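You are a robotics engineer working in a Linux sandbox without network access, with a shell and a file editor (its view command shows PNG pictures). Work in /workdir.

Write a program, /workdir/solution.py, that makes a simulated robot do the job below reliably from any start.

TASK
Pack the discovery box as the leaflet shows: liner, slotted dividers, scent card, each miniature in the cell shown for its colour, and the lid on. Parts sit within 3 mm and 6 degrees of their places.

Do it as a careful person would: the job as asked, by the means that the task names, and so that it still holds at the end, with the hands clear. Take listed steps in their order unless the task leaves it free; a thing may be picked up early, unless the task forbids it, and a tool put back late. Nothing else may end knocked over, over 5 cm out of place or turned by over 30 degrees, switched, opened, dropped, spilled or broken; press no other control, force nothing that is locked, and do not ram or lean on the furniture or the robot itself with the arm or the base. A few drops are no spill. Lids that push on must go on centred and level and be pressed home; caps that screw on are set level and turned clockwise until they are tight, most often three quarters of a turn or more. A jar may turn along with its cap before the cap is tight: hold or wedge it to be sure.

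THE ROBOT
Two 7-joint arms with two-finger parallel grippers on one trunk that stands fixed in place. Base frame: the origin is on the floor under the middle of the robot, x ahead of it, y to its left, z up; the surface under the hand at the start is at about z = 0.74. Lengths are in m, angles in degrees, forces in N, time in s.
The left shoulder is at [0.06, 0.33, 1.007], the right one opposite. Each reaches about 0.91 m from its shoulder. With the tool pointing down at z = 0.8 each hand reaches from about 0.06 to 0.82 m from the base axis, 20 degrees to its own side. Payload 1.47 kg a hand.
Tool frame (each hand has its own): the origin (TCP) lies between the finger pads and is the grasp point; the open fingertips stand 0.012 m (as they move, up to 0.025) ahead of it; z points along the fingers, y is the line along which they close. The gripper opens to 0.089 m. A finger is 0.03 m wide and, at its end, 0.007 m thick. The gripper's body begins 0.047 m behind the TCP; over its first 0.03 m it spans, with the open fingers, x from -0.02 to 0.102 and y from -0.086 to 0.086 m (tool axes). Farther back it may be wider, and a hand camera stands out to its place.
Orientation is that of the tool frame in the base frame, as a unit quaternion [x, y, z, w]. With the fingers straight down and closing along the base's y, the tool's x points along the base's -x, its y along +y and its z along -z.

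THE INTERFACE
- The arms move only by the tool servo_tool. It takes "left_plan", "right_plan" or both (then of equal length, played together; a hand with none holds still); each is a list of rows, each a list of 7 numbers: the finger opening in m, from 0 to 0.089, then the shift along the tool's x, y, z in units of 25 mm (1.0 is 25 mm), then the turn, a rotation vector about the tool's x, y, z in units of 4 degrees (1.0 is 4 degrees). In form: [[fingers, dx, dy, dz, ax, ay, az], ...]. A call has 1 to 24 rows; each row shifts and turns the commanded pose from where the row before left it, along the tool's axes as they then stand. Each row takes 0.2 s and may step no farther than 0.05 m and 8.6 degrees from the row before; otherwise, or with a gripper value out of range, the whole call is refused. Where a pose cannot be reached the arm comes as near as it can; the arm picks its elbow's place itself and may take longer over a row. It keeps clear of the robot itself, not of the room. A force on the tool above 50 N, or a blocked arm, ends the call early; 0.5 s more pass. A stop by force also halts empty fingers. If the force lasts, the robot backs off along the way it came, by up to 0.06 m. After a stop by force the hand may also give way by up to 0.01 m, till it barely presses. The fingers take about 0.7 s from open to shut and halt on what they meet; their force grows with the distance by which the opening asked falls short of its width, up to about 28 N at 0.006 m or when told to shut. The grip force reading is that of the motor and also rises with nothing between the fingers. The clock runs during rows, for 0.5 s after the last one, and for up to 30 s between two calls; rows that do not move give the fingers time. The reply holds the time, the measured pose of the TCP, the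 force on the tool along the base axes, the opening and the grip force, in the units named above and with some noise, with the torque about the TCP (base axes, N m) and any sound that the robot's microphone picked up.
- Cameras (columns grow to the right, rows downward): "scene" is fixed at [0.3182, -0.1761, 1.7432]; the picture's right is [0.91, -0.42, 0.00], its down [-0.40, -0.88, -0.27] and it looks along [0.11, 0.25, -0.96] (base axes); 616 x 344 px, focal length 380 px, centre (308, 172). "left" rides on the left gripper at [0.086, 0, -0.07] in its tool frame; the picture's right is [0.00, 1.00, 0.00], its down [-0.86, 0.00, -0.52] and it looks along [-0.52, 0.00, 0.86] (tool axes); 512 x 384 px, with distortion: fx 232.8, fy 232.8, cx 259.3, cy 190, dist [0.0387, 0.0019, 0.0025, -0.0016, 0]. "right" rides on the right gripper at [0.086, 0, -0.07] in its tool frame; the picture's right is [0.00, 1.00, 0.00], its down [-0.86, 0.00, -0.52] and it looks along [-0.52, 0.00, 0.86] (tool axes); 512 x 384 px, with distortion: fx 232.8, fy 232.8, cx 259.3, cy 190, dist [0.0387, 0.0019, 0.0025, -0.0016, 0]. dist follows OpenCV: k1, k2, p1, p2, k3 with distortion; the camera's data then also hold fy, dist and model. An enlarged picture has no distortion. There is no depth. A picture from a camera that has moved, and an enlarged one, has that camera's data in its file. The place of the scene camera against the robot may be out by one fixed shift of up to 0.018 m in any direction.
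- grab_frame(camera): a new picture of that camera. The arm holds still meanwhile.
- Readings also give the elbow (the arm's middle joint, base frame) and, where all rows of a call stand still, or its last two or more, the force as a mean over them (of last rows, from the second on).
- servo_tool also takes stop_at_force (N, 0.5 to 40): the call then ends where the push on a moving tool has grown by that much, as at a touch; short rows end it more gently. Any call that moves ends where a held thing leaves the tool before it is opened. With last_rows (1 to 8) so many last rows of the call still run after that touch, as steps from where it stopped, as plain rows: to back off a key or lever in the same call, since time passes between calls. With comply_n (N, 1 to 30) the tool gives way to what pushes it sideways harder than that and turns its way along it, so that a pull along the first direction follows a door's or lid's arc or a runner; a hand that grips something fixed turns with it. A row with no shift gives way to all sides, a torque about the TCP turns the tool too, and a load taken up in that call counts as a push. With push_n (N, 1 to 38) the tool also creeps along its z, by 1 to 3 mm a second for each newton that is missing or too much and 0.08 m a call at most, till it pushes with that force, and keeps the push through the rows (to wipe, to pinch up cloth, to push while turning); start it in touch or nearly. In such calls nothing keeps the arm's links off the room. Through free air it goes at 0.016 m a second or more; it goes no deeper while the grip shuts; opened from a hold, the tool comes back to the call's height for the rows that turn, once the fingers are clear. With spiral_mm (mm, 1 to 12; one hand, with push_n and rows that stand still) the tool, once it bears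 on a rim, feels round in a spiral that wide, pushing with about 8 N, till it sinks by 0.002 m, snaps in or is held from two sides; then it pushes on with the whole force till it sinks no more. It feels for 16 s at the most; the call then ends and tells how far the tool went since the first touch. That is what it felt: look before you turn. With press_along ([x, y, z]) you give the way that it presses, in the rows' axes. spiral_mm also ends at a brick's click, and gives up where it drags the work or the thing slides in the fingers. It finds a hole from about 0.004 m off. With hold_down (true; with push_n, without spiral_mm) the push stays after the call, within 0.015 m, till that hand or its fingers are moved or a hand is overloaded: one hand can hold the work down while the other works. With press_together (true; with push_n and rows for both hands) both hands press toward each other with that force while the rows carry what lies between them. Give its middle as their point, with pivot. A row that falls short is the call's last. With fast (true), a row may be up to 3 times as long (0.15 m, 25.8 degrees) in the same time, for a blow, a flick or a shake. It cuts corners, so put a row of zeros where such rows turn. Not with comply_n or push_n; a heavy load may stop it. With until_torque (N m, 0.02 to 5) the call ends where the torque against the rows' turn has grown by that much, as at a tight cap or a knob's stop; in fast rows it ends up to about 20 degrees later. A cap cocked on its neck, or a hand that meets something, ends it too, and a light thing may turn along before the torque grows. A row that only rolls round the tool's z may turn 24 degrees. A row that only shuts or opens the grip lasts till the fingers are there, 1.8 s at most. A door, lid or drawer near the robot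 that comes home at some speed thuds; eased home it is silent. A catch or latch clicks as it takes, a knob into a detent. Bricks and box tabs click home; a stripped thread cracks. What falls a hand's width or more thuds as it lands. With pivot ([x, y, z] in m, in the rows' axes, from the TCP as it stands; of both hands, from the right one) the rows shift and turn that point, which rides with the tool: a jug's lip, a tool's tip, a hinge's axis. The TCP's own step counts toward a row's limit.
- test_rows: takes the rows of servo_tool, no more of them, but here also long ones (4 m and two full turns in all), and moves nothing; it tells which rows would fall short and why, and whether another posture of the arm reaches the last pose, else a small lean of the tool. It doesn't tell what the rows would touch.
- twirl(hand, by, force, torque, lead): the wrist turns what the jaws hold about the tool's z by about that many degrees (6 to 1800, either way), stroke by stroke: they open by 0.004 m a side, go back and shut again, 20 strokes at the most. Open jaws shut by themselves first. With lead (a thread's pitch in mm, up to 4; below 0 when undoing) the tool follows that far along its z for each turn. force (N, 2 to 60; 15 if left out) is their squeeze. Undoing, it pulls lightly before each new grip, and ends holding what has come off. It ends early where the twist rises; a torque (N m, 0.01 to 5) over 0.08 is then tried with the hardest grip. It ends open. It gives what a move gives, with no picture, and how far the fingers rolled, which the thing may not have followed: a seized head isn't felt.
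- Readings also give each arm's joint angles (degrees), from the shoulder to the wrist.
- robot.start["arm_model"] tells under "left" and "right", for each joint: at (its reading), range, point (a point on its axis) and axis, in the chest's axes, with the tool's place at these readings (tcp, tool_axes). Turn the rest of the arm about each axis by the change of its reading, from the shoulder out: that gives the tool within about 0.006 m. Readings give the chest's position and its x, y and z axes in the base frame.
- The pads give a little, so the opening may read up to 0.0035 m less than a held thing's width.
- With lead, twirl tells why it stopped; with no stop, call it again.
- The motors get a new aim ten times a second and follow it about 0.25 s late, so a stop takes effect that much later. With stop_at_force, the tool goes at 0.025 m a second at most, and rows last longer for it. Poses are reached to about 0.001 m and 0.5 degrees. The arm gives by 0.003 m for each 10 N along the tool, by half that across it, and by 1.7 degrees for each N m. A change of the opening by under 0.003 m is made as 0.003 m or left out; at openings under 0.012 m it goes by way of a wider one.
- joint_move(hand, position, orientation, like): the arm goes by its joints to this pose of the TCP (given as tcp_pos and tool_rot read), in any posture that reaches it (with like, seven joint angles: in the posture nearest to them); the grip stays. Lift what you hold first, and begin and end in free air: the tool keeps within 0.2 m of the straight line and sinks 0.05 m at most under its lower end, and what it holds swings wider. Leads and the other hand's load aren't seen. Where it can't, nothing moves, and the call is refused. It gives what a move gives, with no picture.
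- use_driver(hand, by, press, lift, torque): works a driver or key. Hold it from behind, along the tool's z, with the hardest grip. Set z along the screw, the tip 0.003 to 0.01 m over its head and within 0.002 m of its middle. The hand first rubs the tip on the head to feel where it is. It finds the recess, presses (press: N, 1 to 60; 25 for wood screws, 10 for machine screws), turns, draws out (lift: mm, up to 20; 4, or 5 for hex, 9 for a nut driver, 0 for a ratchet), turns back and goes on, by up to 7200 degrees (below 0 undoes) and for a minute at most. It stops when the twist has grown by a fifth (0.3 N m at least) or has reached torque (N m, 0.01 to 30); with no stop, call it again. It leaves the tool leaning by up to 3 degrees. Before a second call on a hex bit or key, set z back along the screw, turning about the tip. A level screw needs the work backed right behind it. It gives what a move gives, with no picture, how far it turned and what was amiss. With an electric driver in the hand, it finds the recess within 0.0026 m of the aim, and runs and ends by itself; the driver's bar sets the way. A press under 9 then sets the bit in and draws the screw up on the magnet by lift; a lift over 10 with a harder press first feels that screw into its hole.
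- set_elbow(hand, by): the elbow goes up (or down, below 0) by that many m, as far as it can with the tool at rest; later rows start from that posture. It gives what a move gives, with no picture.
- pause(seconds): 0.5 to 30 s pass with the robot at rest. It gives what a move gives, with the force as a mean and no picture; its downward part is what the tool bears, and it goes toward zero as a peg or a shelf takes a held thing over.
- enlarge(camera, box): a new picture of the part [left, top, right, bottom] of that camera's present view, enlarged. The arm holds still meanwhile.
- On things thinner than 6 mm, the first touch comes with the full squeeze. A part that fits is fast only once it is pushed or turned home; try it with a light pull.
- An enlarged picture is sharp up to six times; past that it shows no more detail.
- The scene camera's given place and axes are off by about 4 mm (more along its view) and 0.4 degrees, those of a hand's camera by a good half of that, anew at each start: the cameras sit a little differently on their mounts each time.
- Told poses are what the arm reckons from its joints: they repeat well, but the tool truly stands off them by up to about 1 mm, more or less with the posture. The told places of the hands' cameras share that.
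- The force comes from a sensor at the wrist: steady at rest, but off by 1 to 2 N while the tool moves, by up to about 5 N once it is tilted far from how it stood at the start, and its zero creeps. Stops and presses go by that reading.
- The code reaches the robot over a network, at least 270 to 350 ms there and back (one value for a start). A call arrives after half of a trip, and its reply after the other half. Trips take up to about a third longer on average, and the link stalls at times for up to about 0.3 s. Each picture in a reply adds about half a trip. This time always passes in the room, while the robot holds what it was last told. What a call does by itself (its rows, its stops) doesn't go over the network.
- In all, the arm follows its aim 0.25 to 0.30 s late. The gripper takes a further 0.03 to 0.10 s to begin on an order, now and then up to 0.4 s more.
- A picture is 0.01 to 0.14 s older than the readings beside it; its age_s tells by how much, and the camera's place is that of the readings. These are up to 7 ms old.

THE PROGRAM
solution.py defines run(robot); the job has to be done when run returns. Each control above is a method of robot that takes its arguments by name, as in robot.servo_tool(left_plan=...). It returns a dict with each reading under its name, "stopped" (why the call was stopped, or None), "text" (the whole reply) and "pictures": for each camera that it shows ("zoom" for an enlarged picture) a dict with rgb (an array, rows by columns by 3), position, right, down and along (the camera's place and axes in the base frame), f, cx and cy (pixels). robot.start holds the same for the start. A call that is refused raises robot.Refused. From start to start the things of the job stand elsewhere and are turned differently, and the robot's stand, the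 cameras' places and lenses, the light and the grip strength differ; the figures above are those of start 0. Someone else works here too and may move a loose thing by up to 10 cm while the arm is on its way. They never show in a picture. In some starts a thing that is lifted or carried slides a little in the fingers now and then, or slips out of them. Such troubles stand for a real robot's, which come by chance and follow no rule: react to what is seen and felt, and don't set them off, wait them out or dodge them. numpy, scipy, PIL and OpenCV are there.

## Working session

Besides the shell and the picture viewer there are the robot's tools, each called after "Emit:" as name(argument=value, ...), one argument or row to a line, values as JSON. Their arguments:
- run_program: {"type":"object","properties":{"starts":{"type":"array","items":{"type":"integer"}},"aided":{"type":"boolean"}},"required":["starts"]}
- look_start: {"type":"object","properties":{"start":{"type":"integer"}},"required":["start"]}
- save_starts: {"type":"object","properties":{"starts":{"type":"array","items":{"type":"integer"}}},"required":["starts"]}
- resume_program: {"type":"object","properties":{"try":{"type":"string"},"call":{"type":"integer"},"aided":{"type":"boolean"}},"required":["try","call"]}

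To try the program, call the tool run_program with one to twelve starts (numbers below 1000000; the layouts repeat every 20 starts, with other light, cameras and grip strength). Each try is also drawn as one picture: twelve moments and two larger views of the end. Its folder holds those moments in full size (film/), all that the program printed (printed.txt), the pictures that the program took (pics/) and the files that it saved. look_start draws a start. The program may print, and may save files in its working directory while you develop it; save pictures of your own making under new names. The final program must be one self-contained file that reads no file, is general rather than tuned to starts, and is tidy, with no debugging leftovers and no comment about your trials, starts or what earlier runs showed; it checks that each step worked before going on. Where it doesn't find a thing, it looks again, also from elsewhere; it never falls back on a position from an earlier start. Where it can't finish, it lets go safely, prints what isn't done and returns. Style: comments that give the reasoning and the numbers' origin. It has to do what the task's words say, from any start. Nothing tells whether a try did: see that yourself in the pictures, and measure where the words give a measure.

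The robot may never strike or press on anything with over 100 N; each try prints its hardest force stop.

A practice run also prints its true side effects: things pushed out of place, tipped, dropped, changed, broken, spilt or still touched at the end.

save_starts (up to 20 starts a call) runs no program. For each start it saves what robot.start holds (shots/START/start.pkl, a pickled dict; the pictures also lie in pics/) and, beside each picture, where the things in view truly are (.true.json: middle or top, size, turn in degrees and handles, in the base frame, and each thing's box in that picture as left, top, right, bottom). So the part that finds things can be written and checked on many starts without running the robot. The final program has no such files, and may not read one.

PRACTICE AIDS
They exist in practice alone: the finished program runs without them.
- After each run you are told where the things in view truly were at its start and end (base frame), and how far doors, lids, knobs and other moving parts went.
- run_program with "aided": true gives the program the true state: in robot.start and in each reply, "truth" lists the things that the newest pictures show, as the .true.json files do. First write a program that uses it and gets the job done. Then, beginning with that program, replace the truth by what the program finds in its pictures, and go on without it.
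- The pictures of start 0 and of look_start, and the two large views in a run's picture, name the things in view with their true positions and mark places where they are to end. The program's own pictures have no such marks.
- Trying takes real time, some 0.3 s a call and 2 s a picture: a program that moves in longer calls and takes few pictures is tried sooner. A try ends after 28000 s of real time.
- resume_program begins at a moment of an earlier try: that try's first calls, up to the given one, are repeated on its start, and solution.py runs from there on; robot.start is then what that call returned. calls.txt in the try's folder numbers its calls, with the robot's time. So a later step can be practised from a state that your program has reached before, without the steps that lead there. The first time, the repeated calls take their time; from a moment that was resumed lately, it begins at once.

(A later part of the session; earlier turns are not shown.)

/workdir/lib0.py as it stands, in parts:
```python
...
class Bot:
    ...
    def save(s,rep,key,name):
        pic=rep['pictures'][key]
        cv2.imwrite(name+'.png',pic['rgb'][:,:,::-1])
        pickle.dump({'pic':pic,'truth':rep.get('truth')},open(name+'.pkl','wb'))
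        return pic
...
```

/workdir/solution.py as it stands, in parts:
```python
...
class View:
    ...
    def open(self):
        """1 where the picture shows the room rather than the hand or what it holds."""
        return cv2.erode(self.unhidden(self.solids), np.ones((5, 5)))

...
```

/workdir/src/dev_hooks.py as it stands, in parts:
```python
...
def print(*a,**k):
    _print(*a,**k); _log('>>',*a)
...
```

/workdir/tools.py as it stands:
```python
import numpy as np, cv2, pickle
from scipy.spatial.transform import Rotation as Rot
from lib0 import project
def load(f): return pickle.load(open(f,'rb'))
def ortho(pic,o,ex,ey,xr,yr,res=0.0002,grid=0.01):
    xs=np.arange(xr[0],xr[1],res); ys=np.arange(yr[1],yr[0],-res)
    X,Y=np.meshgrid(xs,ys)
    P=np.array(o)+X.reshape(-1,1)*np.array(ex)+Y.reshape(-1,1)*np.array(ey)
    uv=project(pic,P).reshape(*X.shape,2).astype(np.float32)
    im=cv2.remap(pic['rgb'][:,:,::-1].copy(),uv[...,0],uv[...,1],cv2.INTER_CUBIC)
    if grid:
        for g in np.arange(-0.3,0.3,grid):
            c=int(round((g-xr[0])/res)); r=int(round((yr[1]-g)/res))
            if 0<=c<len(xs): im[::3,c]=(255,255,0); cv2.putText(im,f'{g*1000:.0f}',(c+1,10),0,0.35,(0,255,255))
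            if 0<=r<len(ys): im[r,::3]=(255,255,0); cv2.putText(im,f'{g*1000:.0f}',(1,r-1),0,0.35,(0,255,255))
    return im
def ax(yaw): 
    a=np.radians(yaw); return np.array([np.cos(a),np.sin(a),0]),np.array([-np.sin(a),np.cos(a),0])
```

Emit:
run_program(
  starts=[1202,1203,1208,1209,1210,1213,1214,1218,1207,1211,1212,1200],
)

```text
start 1202: the program ran to its end; ended at 1261 s after 473 calls; force stops 0; side effects: none; picture: runs/085_start1202/film.png
truly, at the start (base frame, m): discovery box middle [0.672, 0.069, 0.757], turned -47.0 degrees; grooved liner middle [0.681, 0.295, 0.76], turned 178.0 degrees; black divider middle [0.387, 0.3, 0.77], turned -94.0 degrees; yellow divider middle [0.447, 0.297, 0.77], turned -94.0 degrees; black divider middle [0.417, 0.299, 0.77], turned -94.0 degrees; yellow divider middle [0.477, 0.295, 0.77], turned -94.0 degrees; scent card middle [0.507, 0.293, 0.773], turned -94.0 degrees; red miniature middle [0.881, -0.165, 0.768], turned -71.0 degrees; orange miniature middle [0.403, -0.234, 0.768], turned -30.0 degrees; yellow miniature middle [0.462, -0.003, 0.768], turned -49.0 degrees; green miniature middle [0.678, -0.338, 0.768], turned 115.0 degrees; teal miniature middle [0.456, -0.142, 0.768], turned -1.0 degrees; blue miniature middle [0.576, -0.358, 0.768], turned 50.0 degrees; purple miniature middle [0.648, -0.136, 0.768], turned -104.0 degrees; pink miniature middle [0.403, -0.122, 0.768], turned -165.0 degrees; white miniature middle [0.563, -0.265, 0.768], turned -18.0 degrees
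truly, at the end (base frame, m): discovery box middle [0.672, 0.07, 0.757], turned -47.0 degrees; grooved liner middle [0.672, 0.07, 0.766], turned 134.0 degrees; black divider middle [0.662, 0.06, 0.764], turned -46.0 degrees; yellow divider middle [0.662, 0.084, 0.764], turned 44.0 degrees; black divider middle [0.686, 0.083, 0.764], turned -46.0 degrees; yellow divider middle [0.685, 0.06, 0.764], turned 44.0 degrees; scent card middle [0.633, 0.035, 0.775], turned -46.0 degrees; red miniature middle [0.673, 0.025, 0.774], turned 44.0 degrees; yellow miniature middle [0.627, 0.072, 0.774], turned 45.0 degrees; green miniature middle [0.697, 0.048, 0.774], turned 135.0 degrees; teal miniature middle [0.673, 0.072, 0.774], turned 45.0 degrees; blue miniature middle [0.652, 0.096, 0.774], turned 134.0 degrees; purple miniature middle [0.721, 0.07, 0.774], turned -135.0 degrees; pink miniature middle [0.698, 0.095, 0.774], turned 133.0 degrees; white miniature middle [0.675, 0.118, 0.774], turned -46.0 degrees; ribboned lid middle [0.673, 0.069, 0.801], turned -46.0 degrees
Trouble: the fingers missed the white miniature.
The box is packed and closed.

start 1203: the program ran to its end; ended at 1083 s after 470 calls; force stops 0; side effects: none; picture: runs/085_start1203/film.png
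truly, at the start (base frame, m): discovery box middle [0.572, -0.037, 0.757], turned 138.0 degrees; grooved liner middle [0.668, 0.187, 0.76], turned -140.0 degrees; black divider middle [0.402, 0.175, 0.77], turned -109.0 degrees; yellow divider middle [0.459, 0.156, 0.77], turned -109.0 degrees; black divider middle [0.43, 0.165, 0.77], turned -109.0 degrees; yellow divider middle [0.487, 0.146, 0.77], turned -109.0 degrees; scent card middle [0.516, 0.136, 0.773], turned -109.0 degrees; red miniature middle [0.422, -0.176, 0.768], turned -175.0 degrees; orange miniature middle [0.731, -0.235, 0.768], turned -120.0 degrees; yellow miniature middle [0.628, -0.172, 0.768], turned 116.0 degrees; green miniature middle [0.725, -0.141, 0.768], turned -12.0 degrees; teal miniature middle [0.496, -0.179, 0.768], turned 16.0 degrees; blue miniature middle [0.717, -0.043, 0.768], turned 46.0 degrees; purple miniature middle [0.451, 0.003, 0.768], turned -41.0 degrees; pink miniature middle [0.624, -0.391, 0.768], turned 115.0 degrees; white miniature middle [0.498, -0.424, 0.768], turned 65.0 degrees
truly, at the end (base frame, m): discovery box middle [0.572, -0.036, 0.757], turned 137.0 degrees; grooved liner middle [0.572, -0.035, 0.766], turned -42.0 degrees; black divider middle [0.581, -0.025, 0.764], turned -43.0 degrees; yellow divider middle [0.582, -0.049, 0.764], turned 47.0 degrees; black divider middle [0.559, -0.049, 0.764], turned -43.0 degrees; yellow divider middle [0.558, -0.026, 0.764], turned 48.0 degrees; scent card middle [0.607, 0.004, 0.775], turned -42.0 degrees; orange miniature middle [0.592, -0.012, 0.774], turned -42.0 degrees; yellow miniature middle [0.617, -0.035, 0.774], turned 138.0 degrees; green miniature middle [0.546, -0.014, 0.774],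 turned -44.0 degrees; teal miniature middle [0.571, -0.037, 0.774], turned 48.0 degrees; blue miniature middle [0.595, -0.061, 0.774], turned 48.0 degrees; purple miniature middle [0.524, -0.04, 0.774], turned -43.0 degrees; pink miniature middle [0.548, -0.061, 0.774], turned 137.0 degrees; white miniature middle [0.572, -0.084, 0.774], turned 137.0 degrees; ribboned lid middle [0.573, -0.036, 0.801], turned -43.0 degrees
The box is packed and closed.

start 1208: the program ran to its end; ended at 988 s after 400 calls; force stops 0; side effects: none; picture: runs/085_start1208/film.png
truly, at the start (base frame, m): discovery box middle [0.609, 0.033, 0.757], turned 144.0 degrees; grooved liner middle [0.59, 0.209, 0.76], turned 151.0 degrees; black divider middle [0.336, 0.203, 0.77], turned -93.0 degrees; yellow divider middle [0.396, 0.2, 0.77], turned -93.0 degrees; black divider middle [0.366, 0.202, 0.77], turned -93.0 degrees; yellow divider middle [0.426, 0.198, 0.77], turned -93.0 degrees; scent card middle [0.456, 0.197, 0.773], turned -93.0 degrees; red miniature middle [0.599, -0.225, 0.768], turned 83.0 degrees; orange miniature middle [0.613, -0.145, 0.77], turned 7.0 degrees; yellow miniature middle [0.382, -0.171, 0.768], turned 147.0 degrees; green miniature middle [0.342, -0.007, 0.768], turned 33.0 degrees; teal miniature middle [0.646, -0.333, 0.768], turned 27.0 degrees; blue miniature middle [0.522, -0.182, 0.768], turned 41.0 degrees; purple miniature middle [0.488, 0.036, 0.77], turned 26.0 degrees; pink miniature middle [0.467, -0.075, 0.77], turned 120.0 degrees; white miniature middle [0.568, -0.345, 0.768], turned -71.0 degrees
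truly, at the end (base frame, m): discovery box middle [0.609, 0.033, 0.757], turned 144.0 degrees; grooved liner middle [0.609, 0.034, 0.766], turned -36.0 degrees; black divider middle [0.617, 0.044, 0.764], turned -36.0 degrees; yellow divider middle [0.621, 0.022, 0.764], turned 54.0 degrees; black divider middle [0.598, 0.018, 0.764], turned -36.0 degrees; yellow divider middle [0.594, 0.041, 0.764], turned 54.0 degrees; scent card middle [0.64, 0.076, 0.775], turned -36.0 degrees; red miniature middle [0.6, 0.076, 0.774], turned 144.0 degrees; orange miniature middle [0.627, 0.057, 0.774], turned 54.0 degrees; yellow miniature middle [0.654, 0.039, 0.774], turned -126.0 degrees; green miniature middle [0.582, 0.051, 0.774], turned -36.0 degrees; teal miniature middle [0.608, 0.031, 0.774], turned 54.0 degrees; blue miniature middle [0.635, 0.012, 0.774], turned 54.0 degrees; purple miniature middle [0.562, 0.024, 0.774], turned 53.0 degrees; pink miniature middle [0.588, 0.005, 0.774], turned 145.0 degrees; white miniature middle [0.616, -0.014, 0.774], turned -36.0 degrees
The box is packed and closed.

start 1209: the program ran to its end; ended at 1256 s after 483 calls; force stops 0; side effects: none; picture: runs/085_start1209/film.png
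truly, at the start (base frame, m): discovery box middle [0.663, 0.004, 0.757], turned -27.0 degrees; grooved liner middle [0.654, 0.281, 0.76], turned 134.0 degrees; black divider middle [0.389, 0.233, 0.77], turned -89.0 degrees; yellow divider middle [0.449, 0.234, 0.77], turned -89.0 degrees; black divider middle [0.419, 0.233, 0.77], turned -89.0 degrees; yellow divider middle [0.479, 0.234, 0.77], turned -89.0 degrees; scent card middle [0.509, 0.235, 0.773], turned -89.0 degrees; red miniature middle [0.569, 0.138, 0.77], turned 3.0 degrees; orange miniature middle [0.582, -0.354, 0.768], turned 149.0 degrees; yellow miniature middle [0.686, -0.132, 0.768], turned -7.0 degrees; green miniature middle [0.729, 0.141, 0.768], turned -165.0 degrees; teal miniature middle [0.459, -0.039, 0.768], turned 139.0 degrees; blue miniature middle [0.475, -0.259, 0.768], turned -23.0 degrees; purple miniature middle [0.428, 0.103, 0.768], turned 82.0 degrees; pink miniature middle [0.707, -0.279, 0.768], turned 63.0 degrees; white miniature middle [0.545, -0.057, 0.769], turned -175.0 degrees
truly, at the end (base frame, m): discovery box middle [0.662, 0.004, 0.757], turned -27.0 degrees; grooved liner middle [0.662, 0.005, 0.766], turned -27.0 degrees; black divider middle [0.668, 0.018, 0.764], turned -27.0 degrees; yellow divider middle [0.675, -0.005, 0.764], turned 63.0 degrees; black divider middle [0.653, -0.012, 0.764], turned -27.0 degrees; yellow divider middle [0.646, 0.01, 0.764], turned -117.0 degrees; scent card middle [0.686, 0.053, 0.775], turned -28.0 degrees; red miniature middle [0.646, 0.047, 0.774], turned 62.0 degrees; orange miniature middle [0.675, 0.033, 0.774], turned -118.0 degrees; yellow miniature middle [0.705, 0.018, 0.774], turned 63.0 degrees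; green miniature middle [0.632, 0.018, 0.774], turned -119.0 degrees; teal miniature middle [0.661, 0.003, 0.774], turned 154.0 degrees; blue miniature middle [0.69, -0.011, 0.774], turned 63.0 degrees; purple miniature middle [0.617, -0.012, 0.774], turned 63.0 degrees; pink miniature middle [0.646, -0.027, 0.774], turned -26.0 degrees; white miniature middle [0.675, -0.041, 0.774], turned -120.0 degrees
Trouble: the pink miniature slipped out of the fingers.
The box is packed and closed.

start 1210: the program ran to its end; ended at 1026 s after 423 calls; force stops 0; side effects: none; picture: runs/085_start1210/film.png
truly, at the start (base frame, m): discovery box middle [0.512, -0.085, 0.757], turned 175.0 degrees; grooved liner middle [0.647, 0.151, 0.76], turned -83.0 degrees; black divider middle [0.408, 0.115, 0.77], turned -76.0 degrees; yellow divider middle [0.467, 0.129, 0.77], turned -76.0 degrees; black divider middle [0.437, 0.122, 0.77], turned -76.0 degrees; yellow divider middle [0.496, 0.136, 0.77], turned -76.0 degrees; scent card middle [0.525, 0.143, 0.773], turned -76.0 degrees; red miniature middle [0.671, -0.259, 0.768], turned -121.0 degrees; orange miniature middle [0.826, -0.417, 0.768], turned -124.0 degrees; yellow miniature middle [0.659, -0.035, 0.77], turned -72.0 degrees; green miniature middle [0.417, -0.219, 0.768], turned 129.0 degrees; teal miniature middle [0.495, -0.219, 0.768], turned 113.0 degrees; blue miniature middle [0.77, -0.14, 0.768], turned -170.0 degrees; purple miniature middle [0.643, -0.489, 0.768], turned 138.0 degrees; pink miniature middle [0.709, -0.151, 0.769], turned -108.0 degrees; white miniature middle [0.774, -0.333, 0.768], turned 170.0 degrees
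truly, at the end (base frame, m): discovery box middle [0.512, -0.085, 0.757], turned 175.0 degrees; grooved liner middle [0.513, -0.086, 0.766], turned -5.0 degrees; black divider middle [0.514, -0.073, 0.764], turned -4.0 degrees; yellow divider middle [0.529, -0.091, 0.764], turned -95.0 degrees; black divider middle [0.512, -0.105, 0.764], turned -5.0 degrees; yellow divider middle [0.497, -0.088, 0.764], turned -95.0 degrees; scent card middle [0.516, -0.034, 0.775], turned -5.0 degrees; red miniature middle [0.483, -0.054, 0.774], turned -3.0 degrees; orange miniature middle [0.516, -0.057, 0.774], turned -4.0 degrees; yellow miniature middle [0.548, -0.059, 0.774], turned -4.0 degrees; teal miniature middle [0.513, -0.09, 0.774], turned 86.0 degrees; blue miniature middle [0.546, -0.092, 0.774], turned 175.0 degrees; pink miniature middle [0.51, -0.122, 0.774], turned -95.0 degrees; white miniature middle [0.544, -0.125, 0.774], turned 176.0 degrees; ribboned lid middle [0.514, -0.086, 0.801], turned 175.0 degrees; tube connector middle [0.42, 0.343, 0.746], turned 0.0 degrees
The box is packed and closed.

start 1213: the program ran to its end; ended at 1223 s after 474 calls; force stops 0; side effects: none; picture: runs/085_start1213/film.png
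truly, at the start (base frame, m): discovery box middle [0.518, -0.03, 0.757], turned -24.0 degrees; grooved liner middle [0.559, 0.255, 0.76], turned -72.0 degrees; black divider middle [0.316, 0.278, 0.77], turned -100.0 degrees; yellow divider middle [0.375, 0.268, 0.77], turned -100.0 degrees; black divider middle [0.346, 0.273, 0.77], turned -100.0 degrees; yellow divider middle [0.405, 0.262, 0.77], turned -100.0 degrees; scent card middle [0.434, 0.257, 0.773], turned -100.0 degrees; red miniature middle [0.505, -0.29, 0.768], turned 73.0 degrees; orange miniature middle [0.356, -0.344, 0.768], turned -53.0 degrees; yellow miniature middle [0.396, 0.009, 0.769], turned 41.0 degrees; green miniature middle [0.657, 0.128, 0.768], turned -62.0 degrees; teal miniature middle [0.586, -0.282, 0.768], turned -104.0 degrees; blue miniature middle [0.581, -0.42, 0.768], turned 151.0 degrees; purple miniature middle [0.407, 0.084, 0.77], turned 75.0 degrees; pink miniature middle [0.675, -0.296, 0.768], turned -24.0 degrees; white miniature middle [0.546, -0.195, 0.768], turned -168.0 degrees
truly, at the end (base frame, m): discovery box middle [0.519, -0.03, 0.757], turned -24.0 degrees; grooved liner middle [0.52, -0.03, 0.766], turned -24.0 degrees; yellow divider middle [0.534, -0.04, 0.764], turned -114.0 degrees; black divider middle [0.512, -0.048, 0.764], turned -24.0 degrees; yellow divider middle [0.503, -0.026, 0.764], turned -114.0 degrees; scent card middle [0.541, 0.018, 0.775], turned -24.0 degrees; red miniature middle [0.502, 0.01, 0.774], turned 156.0 degrees; orange miniature middle [0.531, -0.003, 0.774], turned -24.0 degrees; yellow miniature middle [0.562, -0.016, 0.774], turned 68.0 degrees; green miniature middle [0.489, -0.019, 0.774], turned -24.0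 degrees; teal miniature middle [0.518, -0.032, 0.774], turned -24.0 degrees; blue miniature middle [0.549, -0.046, 0.774], turned -113.0 degrees; purple miniature middle [0.475, -0.049, 0.774], turned 65.0 degrees; pink miniature middle [0.505, -0.062, 0.774], turned 66.0 degrees; white miniature middle [0.536, -0.076, 0.774], turned -114.0 degrees; ribboned lid middle [0.52, -0.03, 0.801], turned 156.0 degrees
Trouble: the fingers missed the orange miniature.
Trouble: the pink miniature slipped out of the fingers.
Trouble: the lid slipped out of the fingers.
Trouble: the lid slipped out of the fingers.
The box is packed and closed.

start 1214: the program ran to its end; ended at 1090 s after 435 calls; force stops 0; side effects: none; picture: runs/085_start1214/film.png
truly, at the start (base frame, m): discovery box middle [0.539, 0.049, 0.757], turned -120.0 degrees; grooved liner middle [0.618, 0.267, 0.76], turned 82.0 degrees; black divider middle [0.392, 0.276, 0.77], turned -117.0 degrees; yellow divider middle [0.446, 0.249, 0.77], turned -117.0 degrees; black divider middle [0.419, 0.263, 0.77], turned -117.0 degrees; yellow divider middle [0.472, 0.235, 0.77], turned -117.0 degrees; scent card middle [0.499, 0.222, 0.773], turned -117.0 degrees; red miniature middle [0.583, -0.123, 0.768], turned -63.0 degrees; orange miniature middle [0.496, -0.209, 0.768], turned -19.0 degrees; yellow miniature middle [0.373, 0.12, 0.768], turned -54.0 degrees; green miniature middle [0.561, -0.178, 0.768], turned -173.0 degrees; teal miniature middle [0.343, -0.282, 0.768], turned 34.0 degrees; blue miniature middle [0.712, -0.269, 0.768], turned 157.0 degrees; purple miniature middle [0.341, 0.052, 0.768], turned 64.0 degrees; pink miniature middle [0.615, -0.196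, 0.768], turned 76.0 degrees; white miniature middle [0.66, -0.397, 0.768], turned -156.0 degrees
truly, at the end (base frame, m): discovery box middle [0.539, 0.049, 0.757], turned -121.0 degrees; grooved liner middle [0.54, 0.05, 0.766], turned 60.0 degrees; black divider middle [0.528, 0.057, 0.764], turned -120.0 degrees; yellow divider middle [0.55, 0.062, 0.764], turned 150.0 degrees; black divider middle [0.556, 0.04, 0.764], turned -120.0 degrees; yellow divider middle [0.534, 0.034, 0.764], turned 149.0 degrees; scent card middle [0.495, 0.079, 0.775], turned -120.0 degrees; yellow miniature middle [0.53, 0.094, 0.774], turned -27.0 degrees; ribboned lid middle [0.54, 0.05, 0.801], turned 60.0 degrees; tube connector middle [0.444, 0.447, 0.746], turned 0.0 degrees; tube connector middle [0.481, 0.459, 0.746], turned 0.0 degrees; divider rack middle [0.443, 0.25, 0.751], turned -118.0 degrees; marine feed bottle middle [0.575, 0.455, 0.795], turned -90.0 degrees; violet feed bottle middle [0.575, 0.535, 0.795], turned -90.0 degrees
Trouble: the fingers missed the liner.
The box is packed and closed.

start 1218: the program ran to its end; ended at 997 s after 396 calls; force stops 0; side effects: none; picture: runs/085_start1218/film.png
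truly, at the start (base frame, m): discovery box middle [0.368, 0.015, 0.756], turned -54.0 degrees; grooved liner middle [0.596, 0.173, 0.76], turned -178.0 degrees; black divider middle [0.347, 0.182, 0.77], turned -79.0 degrees; yellow divider middle [0.406, 0.194, 0.77], turned -79.0 degrees; black divider middle [0.377, 0.188, 0.77], turned -79.0 degrees; yellow divider middle [0.436, 0.199, 0.77], turned -79.0 degrees; scent card middle [0.465, 0.205, 0.773], turned -79.0 degrees; red miniature middle [0.606, -0.25, 0.768], turned 94.0 degrees; orange miniature middle [0.636, 0.001, 0.768], turned -22.0 degrees; yellow miniature middle [0.419, -0.425, 0.768], turned -20.0 degrees; green miniature middle [0.495, -0.212, 0.768], turned 93.0 degrees; teal miniature middle [0.483, -0.051, 0.77], turned -178.0 degrees; blue miniature middle [0.608, -0.198, 0.768], turned -123.0 degrees; purple miniature middle [0.535, -0.302, 0.768], turned 57.0 degrees; pink miniature middle [0.546, -0.19, 0.768], turned 45.0 degrees; white miniature middle [0.666, -0.332, 0.768], turned 6.0 degrees
truly, at the end (base frame, m): discovery box middle [0.367, 0.016, 0.756], turned -53.0 degrees; grooved liner middle [0.366, 0.015, 0.765], turned -53.0 degrees; black divider middle [0.377, 0.023, 0.763], turned -53.0 degrees; black divider middle [0.351, 0.003, 0.763], turned -53.0 degrees; yellow divider middle [0.354, 0.027, 0.763], turned 37.0 degrees; scent card middle [0.408, 0.046, 0.775], turned -53.0 degrees; red miniature middle [0.371, 0.06, 0.773], turned 127.0 degrees; orange miniature middle [0.39, 0.033, 0.774], turned -53.0 degrees; yellow miniature middle [0.411, 0.007, 0.774], turned 36.0 degrees; green miniature middle [0.344, 0.04, 0.773], turned 126.0 degrees; teal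 miniature middle [0.365, 0.013, 0.773], turned -144.0 degrees; blue miniature middle [0.384, -0.012, 0.774], turned -53.0 degrees; purple miniature middle [0.317, 0.02, 0.773], turned 128.0 degrees; pink miniature middle [0.337, -0.006, 0.773], turned 36.0 degrees; white miniature middle [0.358, -0.033, 0.773], turned 36.0 degrees; ribboned lid middle [0.366, 0.015, 0.8], turned -54.0 degrees
The box is packed and closed.

start 1207: the program ran to its end; ended at 1526 s after 580 calls; force stops 0; side effects: none; picture: runs/085_start1207/film.png
truly, at the start (base frame, m): discovery box middle [0.411, 0.072, 0.756], turned -112.0 degrees; grooved liner middle [0.579, 0.312, 0.76], turned -75.0 degrees; black divider middle [0.329, 0.281, 0.77], turned -91.0 degrees; yellow divider middle [0.389, 0.279, 0.77], turned -91.0 degrees; black divider middle [0.359, 0.28, 0.77], turned -91.0 degrees; yellow divider middle [0.419, 0.279, 0.77], turned -91.0 degrees; scent card middle [0.449, 0.278, 0.773], turned -91.0 degrees; red miniature middle [0.525, 0.088, 0.77], turned -179.0 degrees; orange miniature middle [0.598, 0.152, 0.77], turned 122.0 degrees; yellow miniature middle [0.688, 0.167, 0.768], turned -38.0 degrees; green miniature middle [0.747, -0.195, 0.768], turned 79.0 degrees; teal miniature middle [0.426, -0.275, 0.768], turned -50.0 degrees; blue miniature middle [0.392, -0.21, 0.768], turned -149.0 degrees; purple miniature middle [0.541, 0.166, 0.77], turned -24.0 degrees; pink miniature middle [0.628, -0.014, 0.769], turned 21.0 degrees; white miniature middle [0.696, 0.089, 0.768], turned 6.0 degrees
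truly, at the end (base frame, m): discovery box middle [0.411, 0.071, 0.756], turned -112.0 degrees; grooved liner middle [0.411, 0.072, 0.765], turned -113.0 degrees; black divider middle [0.423, 0.067, 0.763], turned -113.0 degrees; yellow divider middle [0.402, 0.058, 0.763], turned -23.0 degrees; black divider middle [0.393, 0.079, 0.763], turned -113.0 degrees; yellow divider middle [0.414, 0.088, 0.763], turned -23.0 degrees; scent card middle [0.458, 0.052, 0.775], turned -112.0 degrees; red miniature middle [0.451, 0.09, 0.774], turned 158.0 degrees; orange miniature middle [0.439, 0.061, 0.774], turned 156.0 degrees; yellow miniature middle [0.426, 0.03, 0.773], turned -113.0 degrees; green miniature middle [0.421, 0.103, 0.773], turned 157.0 degrees; teal miniature middle [0.407, 0.073, 0.773], turned -23.0 degrees; blue miniature middle [0.395, 0.043, 0.773], turned -113.0 degrees; purple miniature middle [0.39, 0.116, 0.773], turned -24.0 degrees; white miniature middle [0.365, 0.056, 0.772], turned -23.0 degrees; ribboned lid middle [0.41, 0.073, 0.8], turned 68.0 degrees
Trouble: the liner does not sit in the fingers as it should.
Trouble: the fingers missed the green miniature.
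Trouble: the green miniature slipped out of the fingers.
The white miniature is not as it was; looking for it.
The box is packed and closed.

start 1211: the program ran to its end; ended at 1196 s after 464 calls; force stops 0; side effects: none; picture: runs/085_start1211/film.png
truly, at the start (base frame, m): discovery box middle [0.386, -0.079, 0.757], turned 76.0 degrees; grooved liner middle [0.507, 0.123, 0.76], turned 178.0 degrees; black divider middle [0.257, 0.112, 0.77], turned -69.0 degrees; yellow divider middle [0.312, 0.134, 0.77], turned -69.0 degrees; black divider middle [0.284, 0.123, 0.77], turned -69.0 degrees; yellow divider middle [0.34, 0.145, 0.77], turned -69.0 degrees; scent card middle [0.368, 0.156, 0.773], turned -69.0 degrees; red miniature middle [0.376, -0.523, 0.768], turned 24.0 degrees; orange miniature middle [0.575, -0.304, 0.768], turned -168.0 degrees; yellow miniature middle [0.445, -0.406, 0.768], turned 2.0 degrees; green miniature middle [0.287, -0.218, 0.768], turned -111.0 degrees; teal miniature middle [0.226, -0.168, 0.768], turned 21.0 degrees; blue miniature middle [0.51, -0.256, 0.768], turned -106.0 degrees; purple miniature middle [0.271, -0.277, 0.768], turned -164.0 degrees; pink miniature middle [0.577, -0.38, 0.768], turned 15.0 degrees; white miniature middle [0.383, -0.26, 0.768], turned 133.0 degrees
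truly, at the end (base frame, m): discovery box middle [0.386, -0.079, 0.757], turned 76.0 degrees; grooved liner middle [0.387, -0.08, 0.766], turned 76.0 degrees; black divider middle [0.374, -0.077, 0.764], turned -104.0 degrees; yellow divider middle [0.394, -0.065, 0.764], turned -14.0 degrees; black divider middle [0.406, -0.085, 0.764], turned -104.0 degrees; yellow divider middle [0.386, -0.097, 0.764], turned -14.0 degrees; scent card middle [0.337, -0.066, 0.775], turned -104.0 degrees; orange miniature middle [0.358, -0.073, 0.774], turned -103.0 degrees; yellow miniature middle [0.365, -0.041, 0.774], turned -15.0 degrees; teal miniature middle [0.391, -0.081, 0.774], turned 77.0 degrees; blue miniature middle [0.398, -0.049, 0.774], turned -15.0 degrees; pink miniature middle [0.422, -0.089, 0.774], turned 167.0 degrees; white miniature middle [0.431, -0.057, 0.774], turned -14.0 degrees; ribboned lid middle [0.388, -0.08, 0.801], turned -104.0 degrees; violet feed bottle middle [0.475, 0.435, 0.795], turned -90.0 degrees; marine feed bottle middle [0.475, 0.355, 0.795], turned -90.0 degrees
Trouble: the white miniature slipped out of the fingers.
Trouble: the lid slipped out of the fingers.
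The box is packed and closed.

start 1212: the program ran to its end; ended at 1458 s after 537 calls; force stops 0; side effects: none; picture: runs/085_start1212/film.png
truly, at the start (base frame, m): discovery box middle [0.631, 0.295, 0.755], turned -56.0 degrees; grooved liner middle [0.383, 0.04, 0.761], turned 117.0 degrees; black divider middle [0.375, 0.32, 0.77], turned -112.0 degrees; yellow divider middle [0.431, 0.297, 0.77], turned -112.0 degrees; black divider middle [0.403, 0.309, 0.77], turned -112.0 degrees; yellow divider middle [0.459, 0.286, 0.77], turned -112.0 degrees; scent card middle [0.487, 0.275, 0.773], turned -112.0 degrees; red miniature middle [0.413, -0.334, 0.768], turned 95.0 degrees; orange miniature middle [0.681, -0.127, 0.768], turned -3.0 degrees; yellow miniature middle [0.581, -0.219, 0.768], turned 70.0 degrees; green miniature middle [0.773, -0.186, 0.768], turned 41.0 degrees; teal miniature middle [0.433, -0.274, 0.768], turned -92.0 degrees; blue miniature middle [0.586, -0.157, 0.768], turned -68.0 degrees; purple miniature middle [0.684, -0.026, 0.768], turned 130.0 degrees; pink miniature middle [0.689, -0.338, 0.768], turned -45.0 degrees; white miniature middle [0.633, -0.26, 0.768], turned 0.0 degrees
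truly, at the end (base frame, m): discovery box middle [0.634, 0.296, 0.755], turned -57.0 degrees; grooved liner middle [0.634, 0.296, 0.764], turned 124.0 degrees; black divider middle [0.622, 0.288, 0.762], turned -56.0 degrees; yellow divider middle [0.627, 0.311, 0.762], turned -146.0 degrees; black divider middle [0.65, 0.307, 0.762], turned 124.0 degrees; yellow divider middle [0.645, 0.283, 0.762], turned -146.0 degrees; scent card middle [0.59, 0.266, 0.773], turned 123.0 degrees; red miniature middle [0.626, 0.251, 0.772], turned -147.0 degrees; orange miniature middle [0.609, 0.279, 0.772], turned 33.0 degrees; yellow miniature middle [0.59, 0.306, 0.772], turned 124.0 degrees; green miniature middle [0.654, 0.27, 0.772], turned -148.0 degrees; teal miniature middle [0.635, 0.297, 0.772], turned 34.0 degrees; blue miniature middle [0.617, 0.324, 0.772], turned 33.0 degrees; purple miniature middle [0.682, 0.289, 0.772], turned -146.0 degrees; pink miniature middle [0.664, 0.316, 0.772], turned 35.0 degrees; white miniature middle [0.645, 0.344, 0.772], turned 35.0 degrees
The yellow miniature is not as it was; looking for it.
Trouble: the green miniature slipped out of the fingers.
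The box is packed and closed.

start 1200: the program ran to its end; ended at 1163 s after 452 calls; force stops 0; side effects: none; picture: runs/085_start1200/film.png
truly, at the start (base frame, m): discovery box middle [0.648, 0.092, 0.757], turned -172.0 degrees; grooved liner middle [0.612, 0.28, 0.76], turned -10.0 degrees; black divider middle [0.363, 0.309, 0.77], turned -104.0 degrees; yellow divider middle [0.421, 0.294, 0.77], turned -104.0 degrees; black divider middle [0.392, 0.302, 0.77], turned -104.0 degrees; yellow divider middle [0.45, 0.287, 0.77], turned -104.0 degrees; scent card middle [0.479, 0.28, 0.773], turned -104.0 degrees; red miniature middle [0.516, 0.017, 0.77], turned 99.0 degrees; orange miniature middle [0.541, -0.157, 0.768], turned -18.0 degrees; yellow miniature middle [0.485, -0.199, 0.768], turned -111.0 degrees; green miniature middle [0.592, -0.338, 0.768], turned 66.0 degrees; teal miniature middle [0.721, -0.145, 0.768], turned 131.0 degrees; blue miniature middle [0.534, -0.074, 0.768], turned -143.0 degrees; purple miniature middle [0.48, -0.317, 0.768], turned -172.0 degrees; pink miniature middle [0.531, 0.112, 0.77], turned 87.0 degrees; white miniature middle [0.431, -0.247, 0.768], turned 133.0 degrees
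truly, at the end (base frame, m): discovery box middle [0.649, 0.091, 0.757], turned -172.0 degrees; grooved liner middle [0.65, 0.091, 0.766], turned 8.0 degrees; black divider middle [0.648, 0.105, 0.764], turned -172.0 degrees; yellow divider middle [0.666, 0.091, 0.763], turned 98.0 degrees; black divider middle [0.653, 0.072, 0.764], turned -172.0 degrees; yellow divider middle [0.634, 0.086, 0.764], turned 98.0 degrees; scent card middle [0.642, 0.143, 0.775], turned -172.0 degrees; red miniature middle [0.614, 0.116, 0.775], turned 8.0 degrees; orange miniature middle [0.646, 0.12, 0.774], turned -82.0 degrees; yellow miniature middle [0.679, 0.125, 0.773], turned -172.0 degrees; green miniature middle [0.619, 0.083, 0.775], turned 99.0 degrees; teal miniature middle [0.65, 0.089, 0.774], turned 98.0 degrees; blue miniature middle [0.683, 0.093, 0.773], turned -82.0 degrees; purple miniature middle [0.623, 0.05, 0.775], turned -170.0 degrees; pink miniature middle [0.655, 0.055, 0.774], turned 99.0 degrees; white miniature middle [0.687, 0.06, 0.773], turned -174.0 degrees
Trouble: the teal miniature slipped out of the fingers.
The white miniature is not as it was; looking for it.
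The box is packed and closed.
```

```bash
cd /workdir && cp solution.py old/solution_085.py && python - <<'E'
from PIL import Image
import glob
fs=sorted(glob.glob('runs/085_start*/film.png'))
im=Image.new('RGB',(640*3,360*4))
for i,f in enumerate(fs):
    im.paste(Image.open(f).crop((0,620,640,980)),((i%3)*640,(i//3)*360))
    print(i,f)
im.save('m085.png')
E
ls runs/085_start1200; ls *.py *.sh
```

```text
0 runs/085_start1200/film.png
1 runs/085_start1202/film.png
2 runs/085_start1203/film.png
3 runs/085_start1207/film.png
4 runs/085_start1208/film.png
5 runs/085_start1209/film.png
6 runs/085_start1210/film.png
7 runs/085_start1211/film.png
8 runs/085_start1212/film.png
9 runs/085_start1213/film.png
10 runs/085_start1214/film.png
11 runs/085_start1218/film.png
calls.txt
film
film.png
pics
printed.txt
solution.py
build.sh
dev.py
drop.py
drop2.py
drop3.py
drop4.py
drop5.py
drop6.py
e1.py
e2.py
e3.py
e4.py
e5.py
e6.py
ed.py
exp.py
exp0.py
exp1.py
exp2.py
exp3.py
exp4.py
exp5.py
expc.py
expd.py
expq.py
expq_base.py
expu.py
expv.py
expw.py
lc.sh
lf.sh
lg.py
lib0.py
linertest.py
linertest2.py
linertest3.py
lq.sh
m1.py
m2.py
m3.py
m4.py
m5.py
m6.py
meas.py
mont.py
mt.py
p1.py
p2.py
p3.py
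rec.py
res.py
resb.sh
resx.py
shim.py
slide.py
solution.py
t1.py
t10.py
t11.py
t12.py
t13.py
t14.py
t15.py
t16.py
t17.py
t18.py
t19.py
t2.py
t20.py
t21.py
t22.py
t23.py
t24.py
t25.py
t26.py
t27.py
t28.py
t29.py
t3.py
t30.py
t31.py
t32.py
t33.py
t4.py
t5.py
t6.py
t7.py
t8.py
t9.py
tb.py
tc.py
td.py
te.py
tf.py
tg.py
th.py
ti.py
tj.py
tk.py
tl.py
tm.py
tn.py
to.py
tools.py
tp.py
tq.py
tr.py
tu.py
tv.py
tw.py
tx.py
v1.py
```

View /workdir/m085.png

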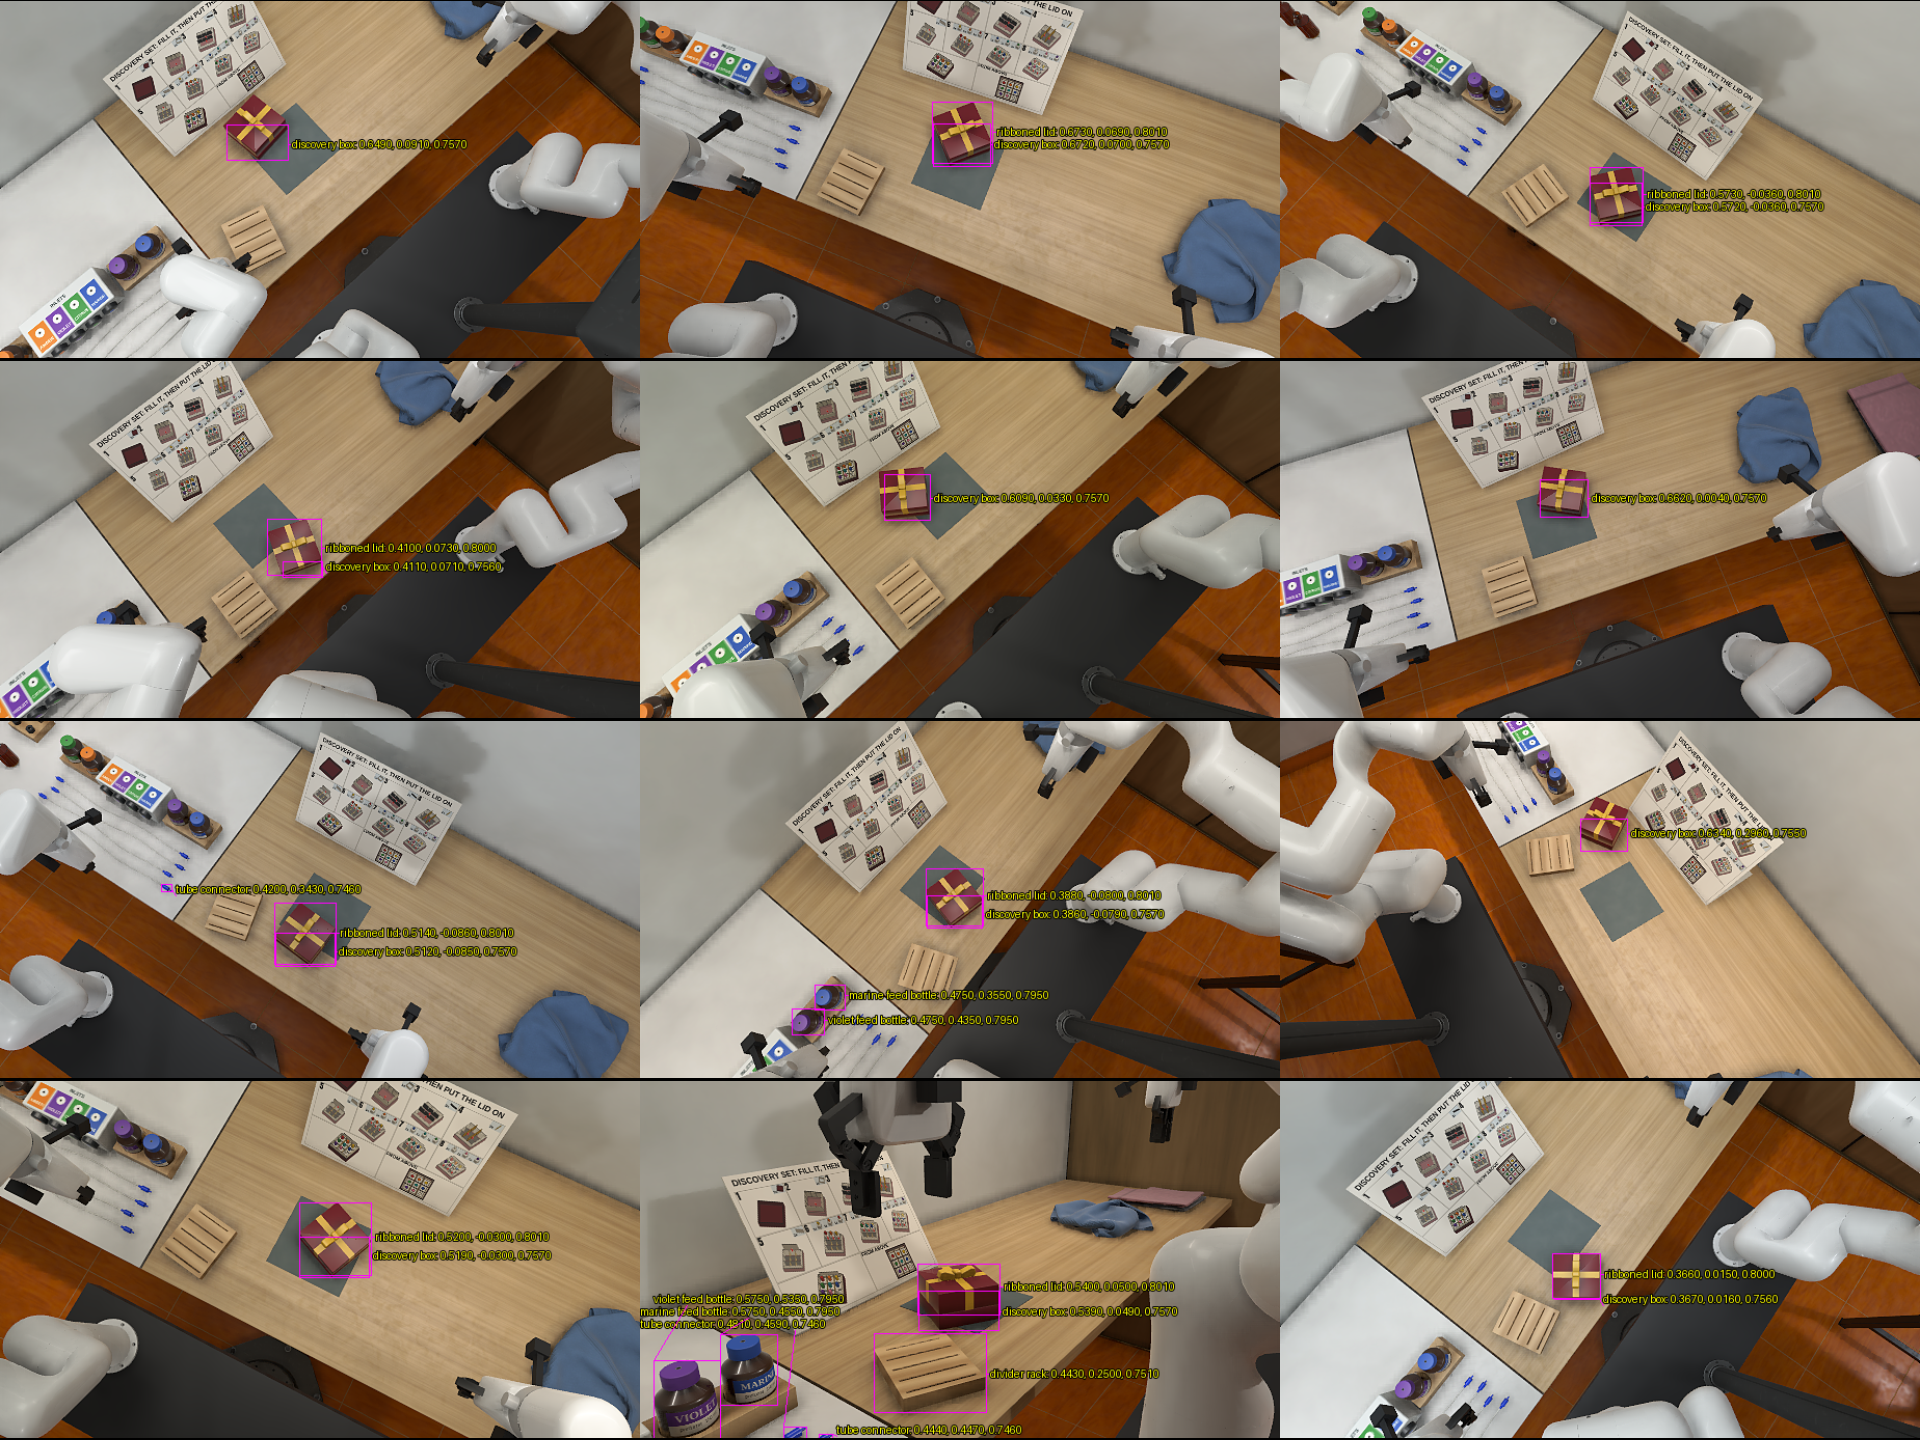

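```bash
cd /workdir && cat meas.py | head -60; ls runs/085_start1214/pics | tail -12; cat runs/085_start1214/printed.txt | tail; ls runs/085_start1214/film
```

```text
"""dev tool: multi-view edge fit with free shape parameters and camera mount error"""
from tools import *
def chan(rgb,kind):
    f=rgb.astype(np.float32)
    if kind=='blue': return f[...,2:3]
    if kind=='red': return (255*(f[...,0]-f[...,1])/(f.sum(2)+30))[...,None]
    if kind=='grey': return f.mean(2)[...,None]
    return f
def corrected(pic,e):
    A=np.array([pic['right'],pic['down'],pic['along']]).T
    U,_,V=np.linalg.svd(A); A=U@V
    q=dict(pic); q['position']=pic['position']+A@e[:3]/1000
    A=A@Rot.from_rotvec(np.radians(e[3:])).as_matrix()
    q['right'],q['down'],q['along']=A.T
    return q
def pts(model,P,pic,T):
    R=Rot.from_euler('z',T[3],degrees=True); o=np.array(T[:3])
    c=R.inv().apply(pic['position']*1000-o)
    return R,o,c
def run(pics,model,P0,free,T0,e0=np.zeros(6),fix_e=False,ranges=(14,8,5,3,3),draw=None,zsig=0.3,n=10):
    # model(P,cam)-> list of (a,b,kind,side)  side: 3D direction toward the higher value, or None
    names=list(free); x=np.r_[T0,e0,[P0[k] for k in names]].astype(float)
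    sig=np.r_[20,20,zsig,10,[1e-4]*6 if fix_e else [3,3,3,.4,.4,.4],[2.0]*len(names)]; x0=x.copy()
    ch=[{} for _ in pics]
    cams=[pts(model,P0,corrected(p,e0),T0)[2] for p in pics]
    def proj(x,i,full=False):
        P=dict(P0); P.update(zip(names,x[10:])); pic=corrected(pics[i],x[4:10])
        R=Rot.from_euler('z',x[3],degrees=True); E=model(P,cams[i])
        t=(np.arange(n)+.5)/n
        X=np.concatenate([np.array(a,float)+np.outer(t,np.array(b,float)-a) for a,b,_,_ in E])
        f=lambda X: project(pic,(R.apply(X)+x[:3])/1000)
        if not full: return f(X)
        D=np.repeat([np.array(b,float)-a for a,b,_,_ in E],n,0); S=np.repeat([s if s is not None else (0,0,0) for _,_,_,s in E],n,0)
        u=f(X); tg=f(X+D*1e-3)-u; tg/=np.linalg.norm(tg,axis=1)[:,None]; nr=np.c_[-tg[:,1],tg[:,0]]
        sg=np.sign(((f(X+S*.01)-u)*nr).sum(1)); return u,tg,nr,sg,np.repeat([k for _,_,k,_ in E],n)
    for rg in ranges:
        obs=[]
        for i,pic in enumerate(pics):
            u,tg,nr,sg,kind=proj(x,i,True); s=np.arange(-rg-1,rg+1.01,.5); off=np.zeros(len(u)); ok=np.zeros(len(u),bool)
            for k in set(kind):
                if k not in ch[i]: ch[i][k]=cv2.GaussianBlur(chan(pic['rgb'],k),(0,0),.6)
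                m=np.where(kind==k)[0]; pr=0
                for a in (-2,-1,0,1,2):
                    g=(u[m,None]+a*tg[m,None]+s[None,:,None]*nr[m,None]).astype(np.float32)
                    pr=pr+cv2.remap(ch[i][k],g[...,0],g[...,1],cv2.INTER_CUBIC).reshape(len(m),len(s),-1)/5
                d=pr[:,2:]-pr[:,:-2]; d=np.where(sg[m,None]!=0,sg[m,None]*d[...,0],np.linalg.norm(d,axis=2))
                j=np.argmax(d[:,1:-1],1)+1; r=np.arange(len(m)); a,b,c=d[r,j-1],d[r,j],d[r,j+1]
                off[m]=s[1:-1][j]+.25*(a-c)/np.minimum(a-2*b+c,-1e-6); ok[m]=(b>2)&(b>=a)&(b>=c)
            ok&=(u[:,0]>5)&(u[:,0]<507)&(u[:,1]>5)&(u[:,1]<379)
            obs.append((u+off[:,None]*nr,nr,ok))
        res=lambda x: np.concatenate([((proj(x,i)-o)*nr).sum(1)[ok] for i,(o,nr,ok) in enumerate(obs)])
        for it in range(3):
            r=res(x); J=np.array([(res(x+np.eye(len(x))[k]*1e-3)-r)/1e-3 for k in range(len(x))]).T
            w=1/(1+(r/(rg/4))**2)**2
            H=J.T@(J*w[:,None])/9+np.diag(sig**-2.); x-=np.linalg.solve(H,J.T@(w*r)/9+(x-x0)/sig**2)
    r=res(x); print('n',len(r),'med|r|',np.median(abs(r)).round(2),'inl',np.mean(abs(r)<1).round(2),'T',x[:4].round(2),'e',x[4:10].round(2)); print({k:round(float(v),2) for k,v in zip(names,x[10:])})
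    if draw:
        ims=[]
        for i,pic in enumerate(pics):
            im=cv2.resize(pic['rgb'][:,:,::-1].copy(),None,fx=1.5,fy=1.5,interpolation=cv2.INTER_CUBIC)
459_zoom.json
459_zoom.png
462_zoom.json
462_zoom.png
465_zoom.json
465_zoom.png
473_zoom.json
473_zoom.png
484_zoom.json
484_zoom.png
486_zoom.json
486_zoom.png
Trouble: the fingers missed the liner.
The box is packed and closed.
00_0s.png
01_39s.png
02_86s.png
03_137s.png
04_196s.png
05_253s.png
06_356s.png
07_448s.png
08_619s.png
09_852s.png
10_949s.png
11_1090s.png
```

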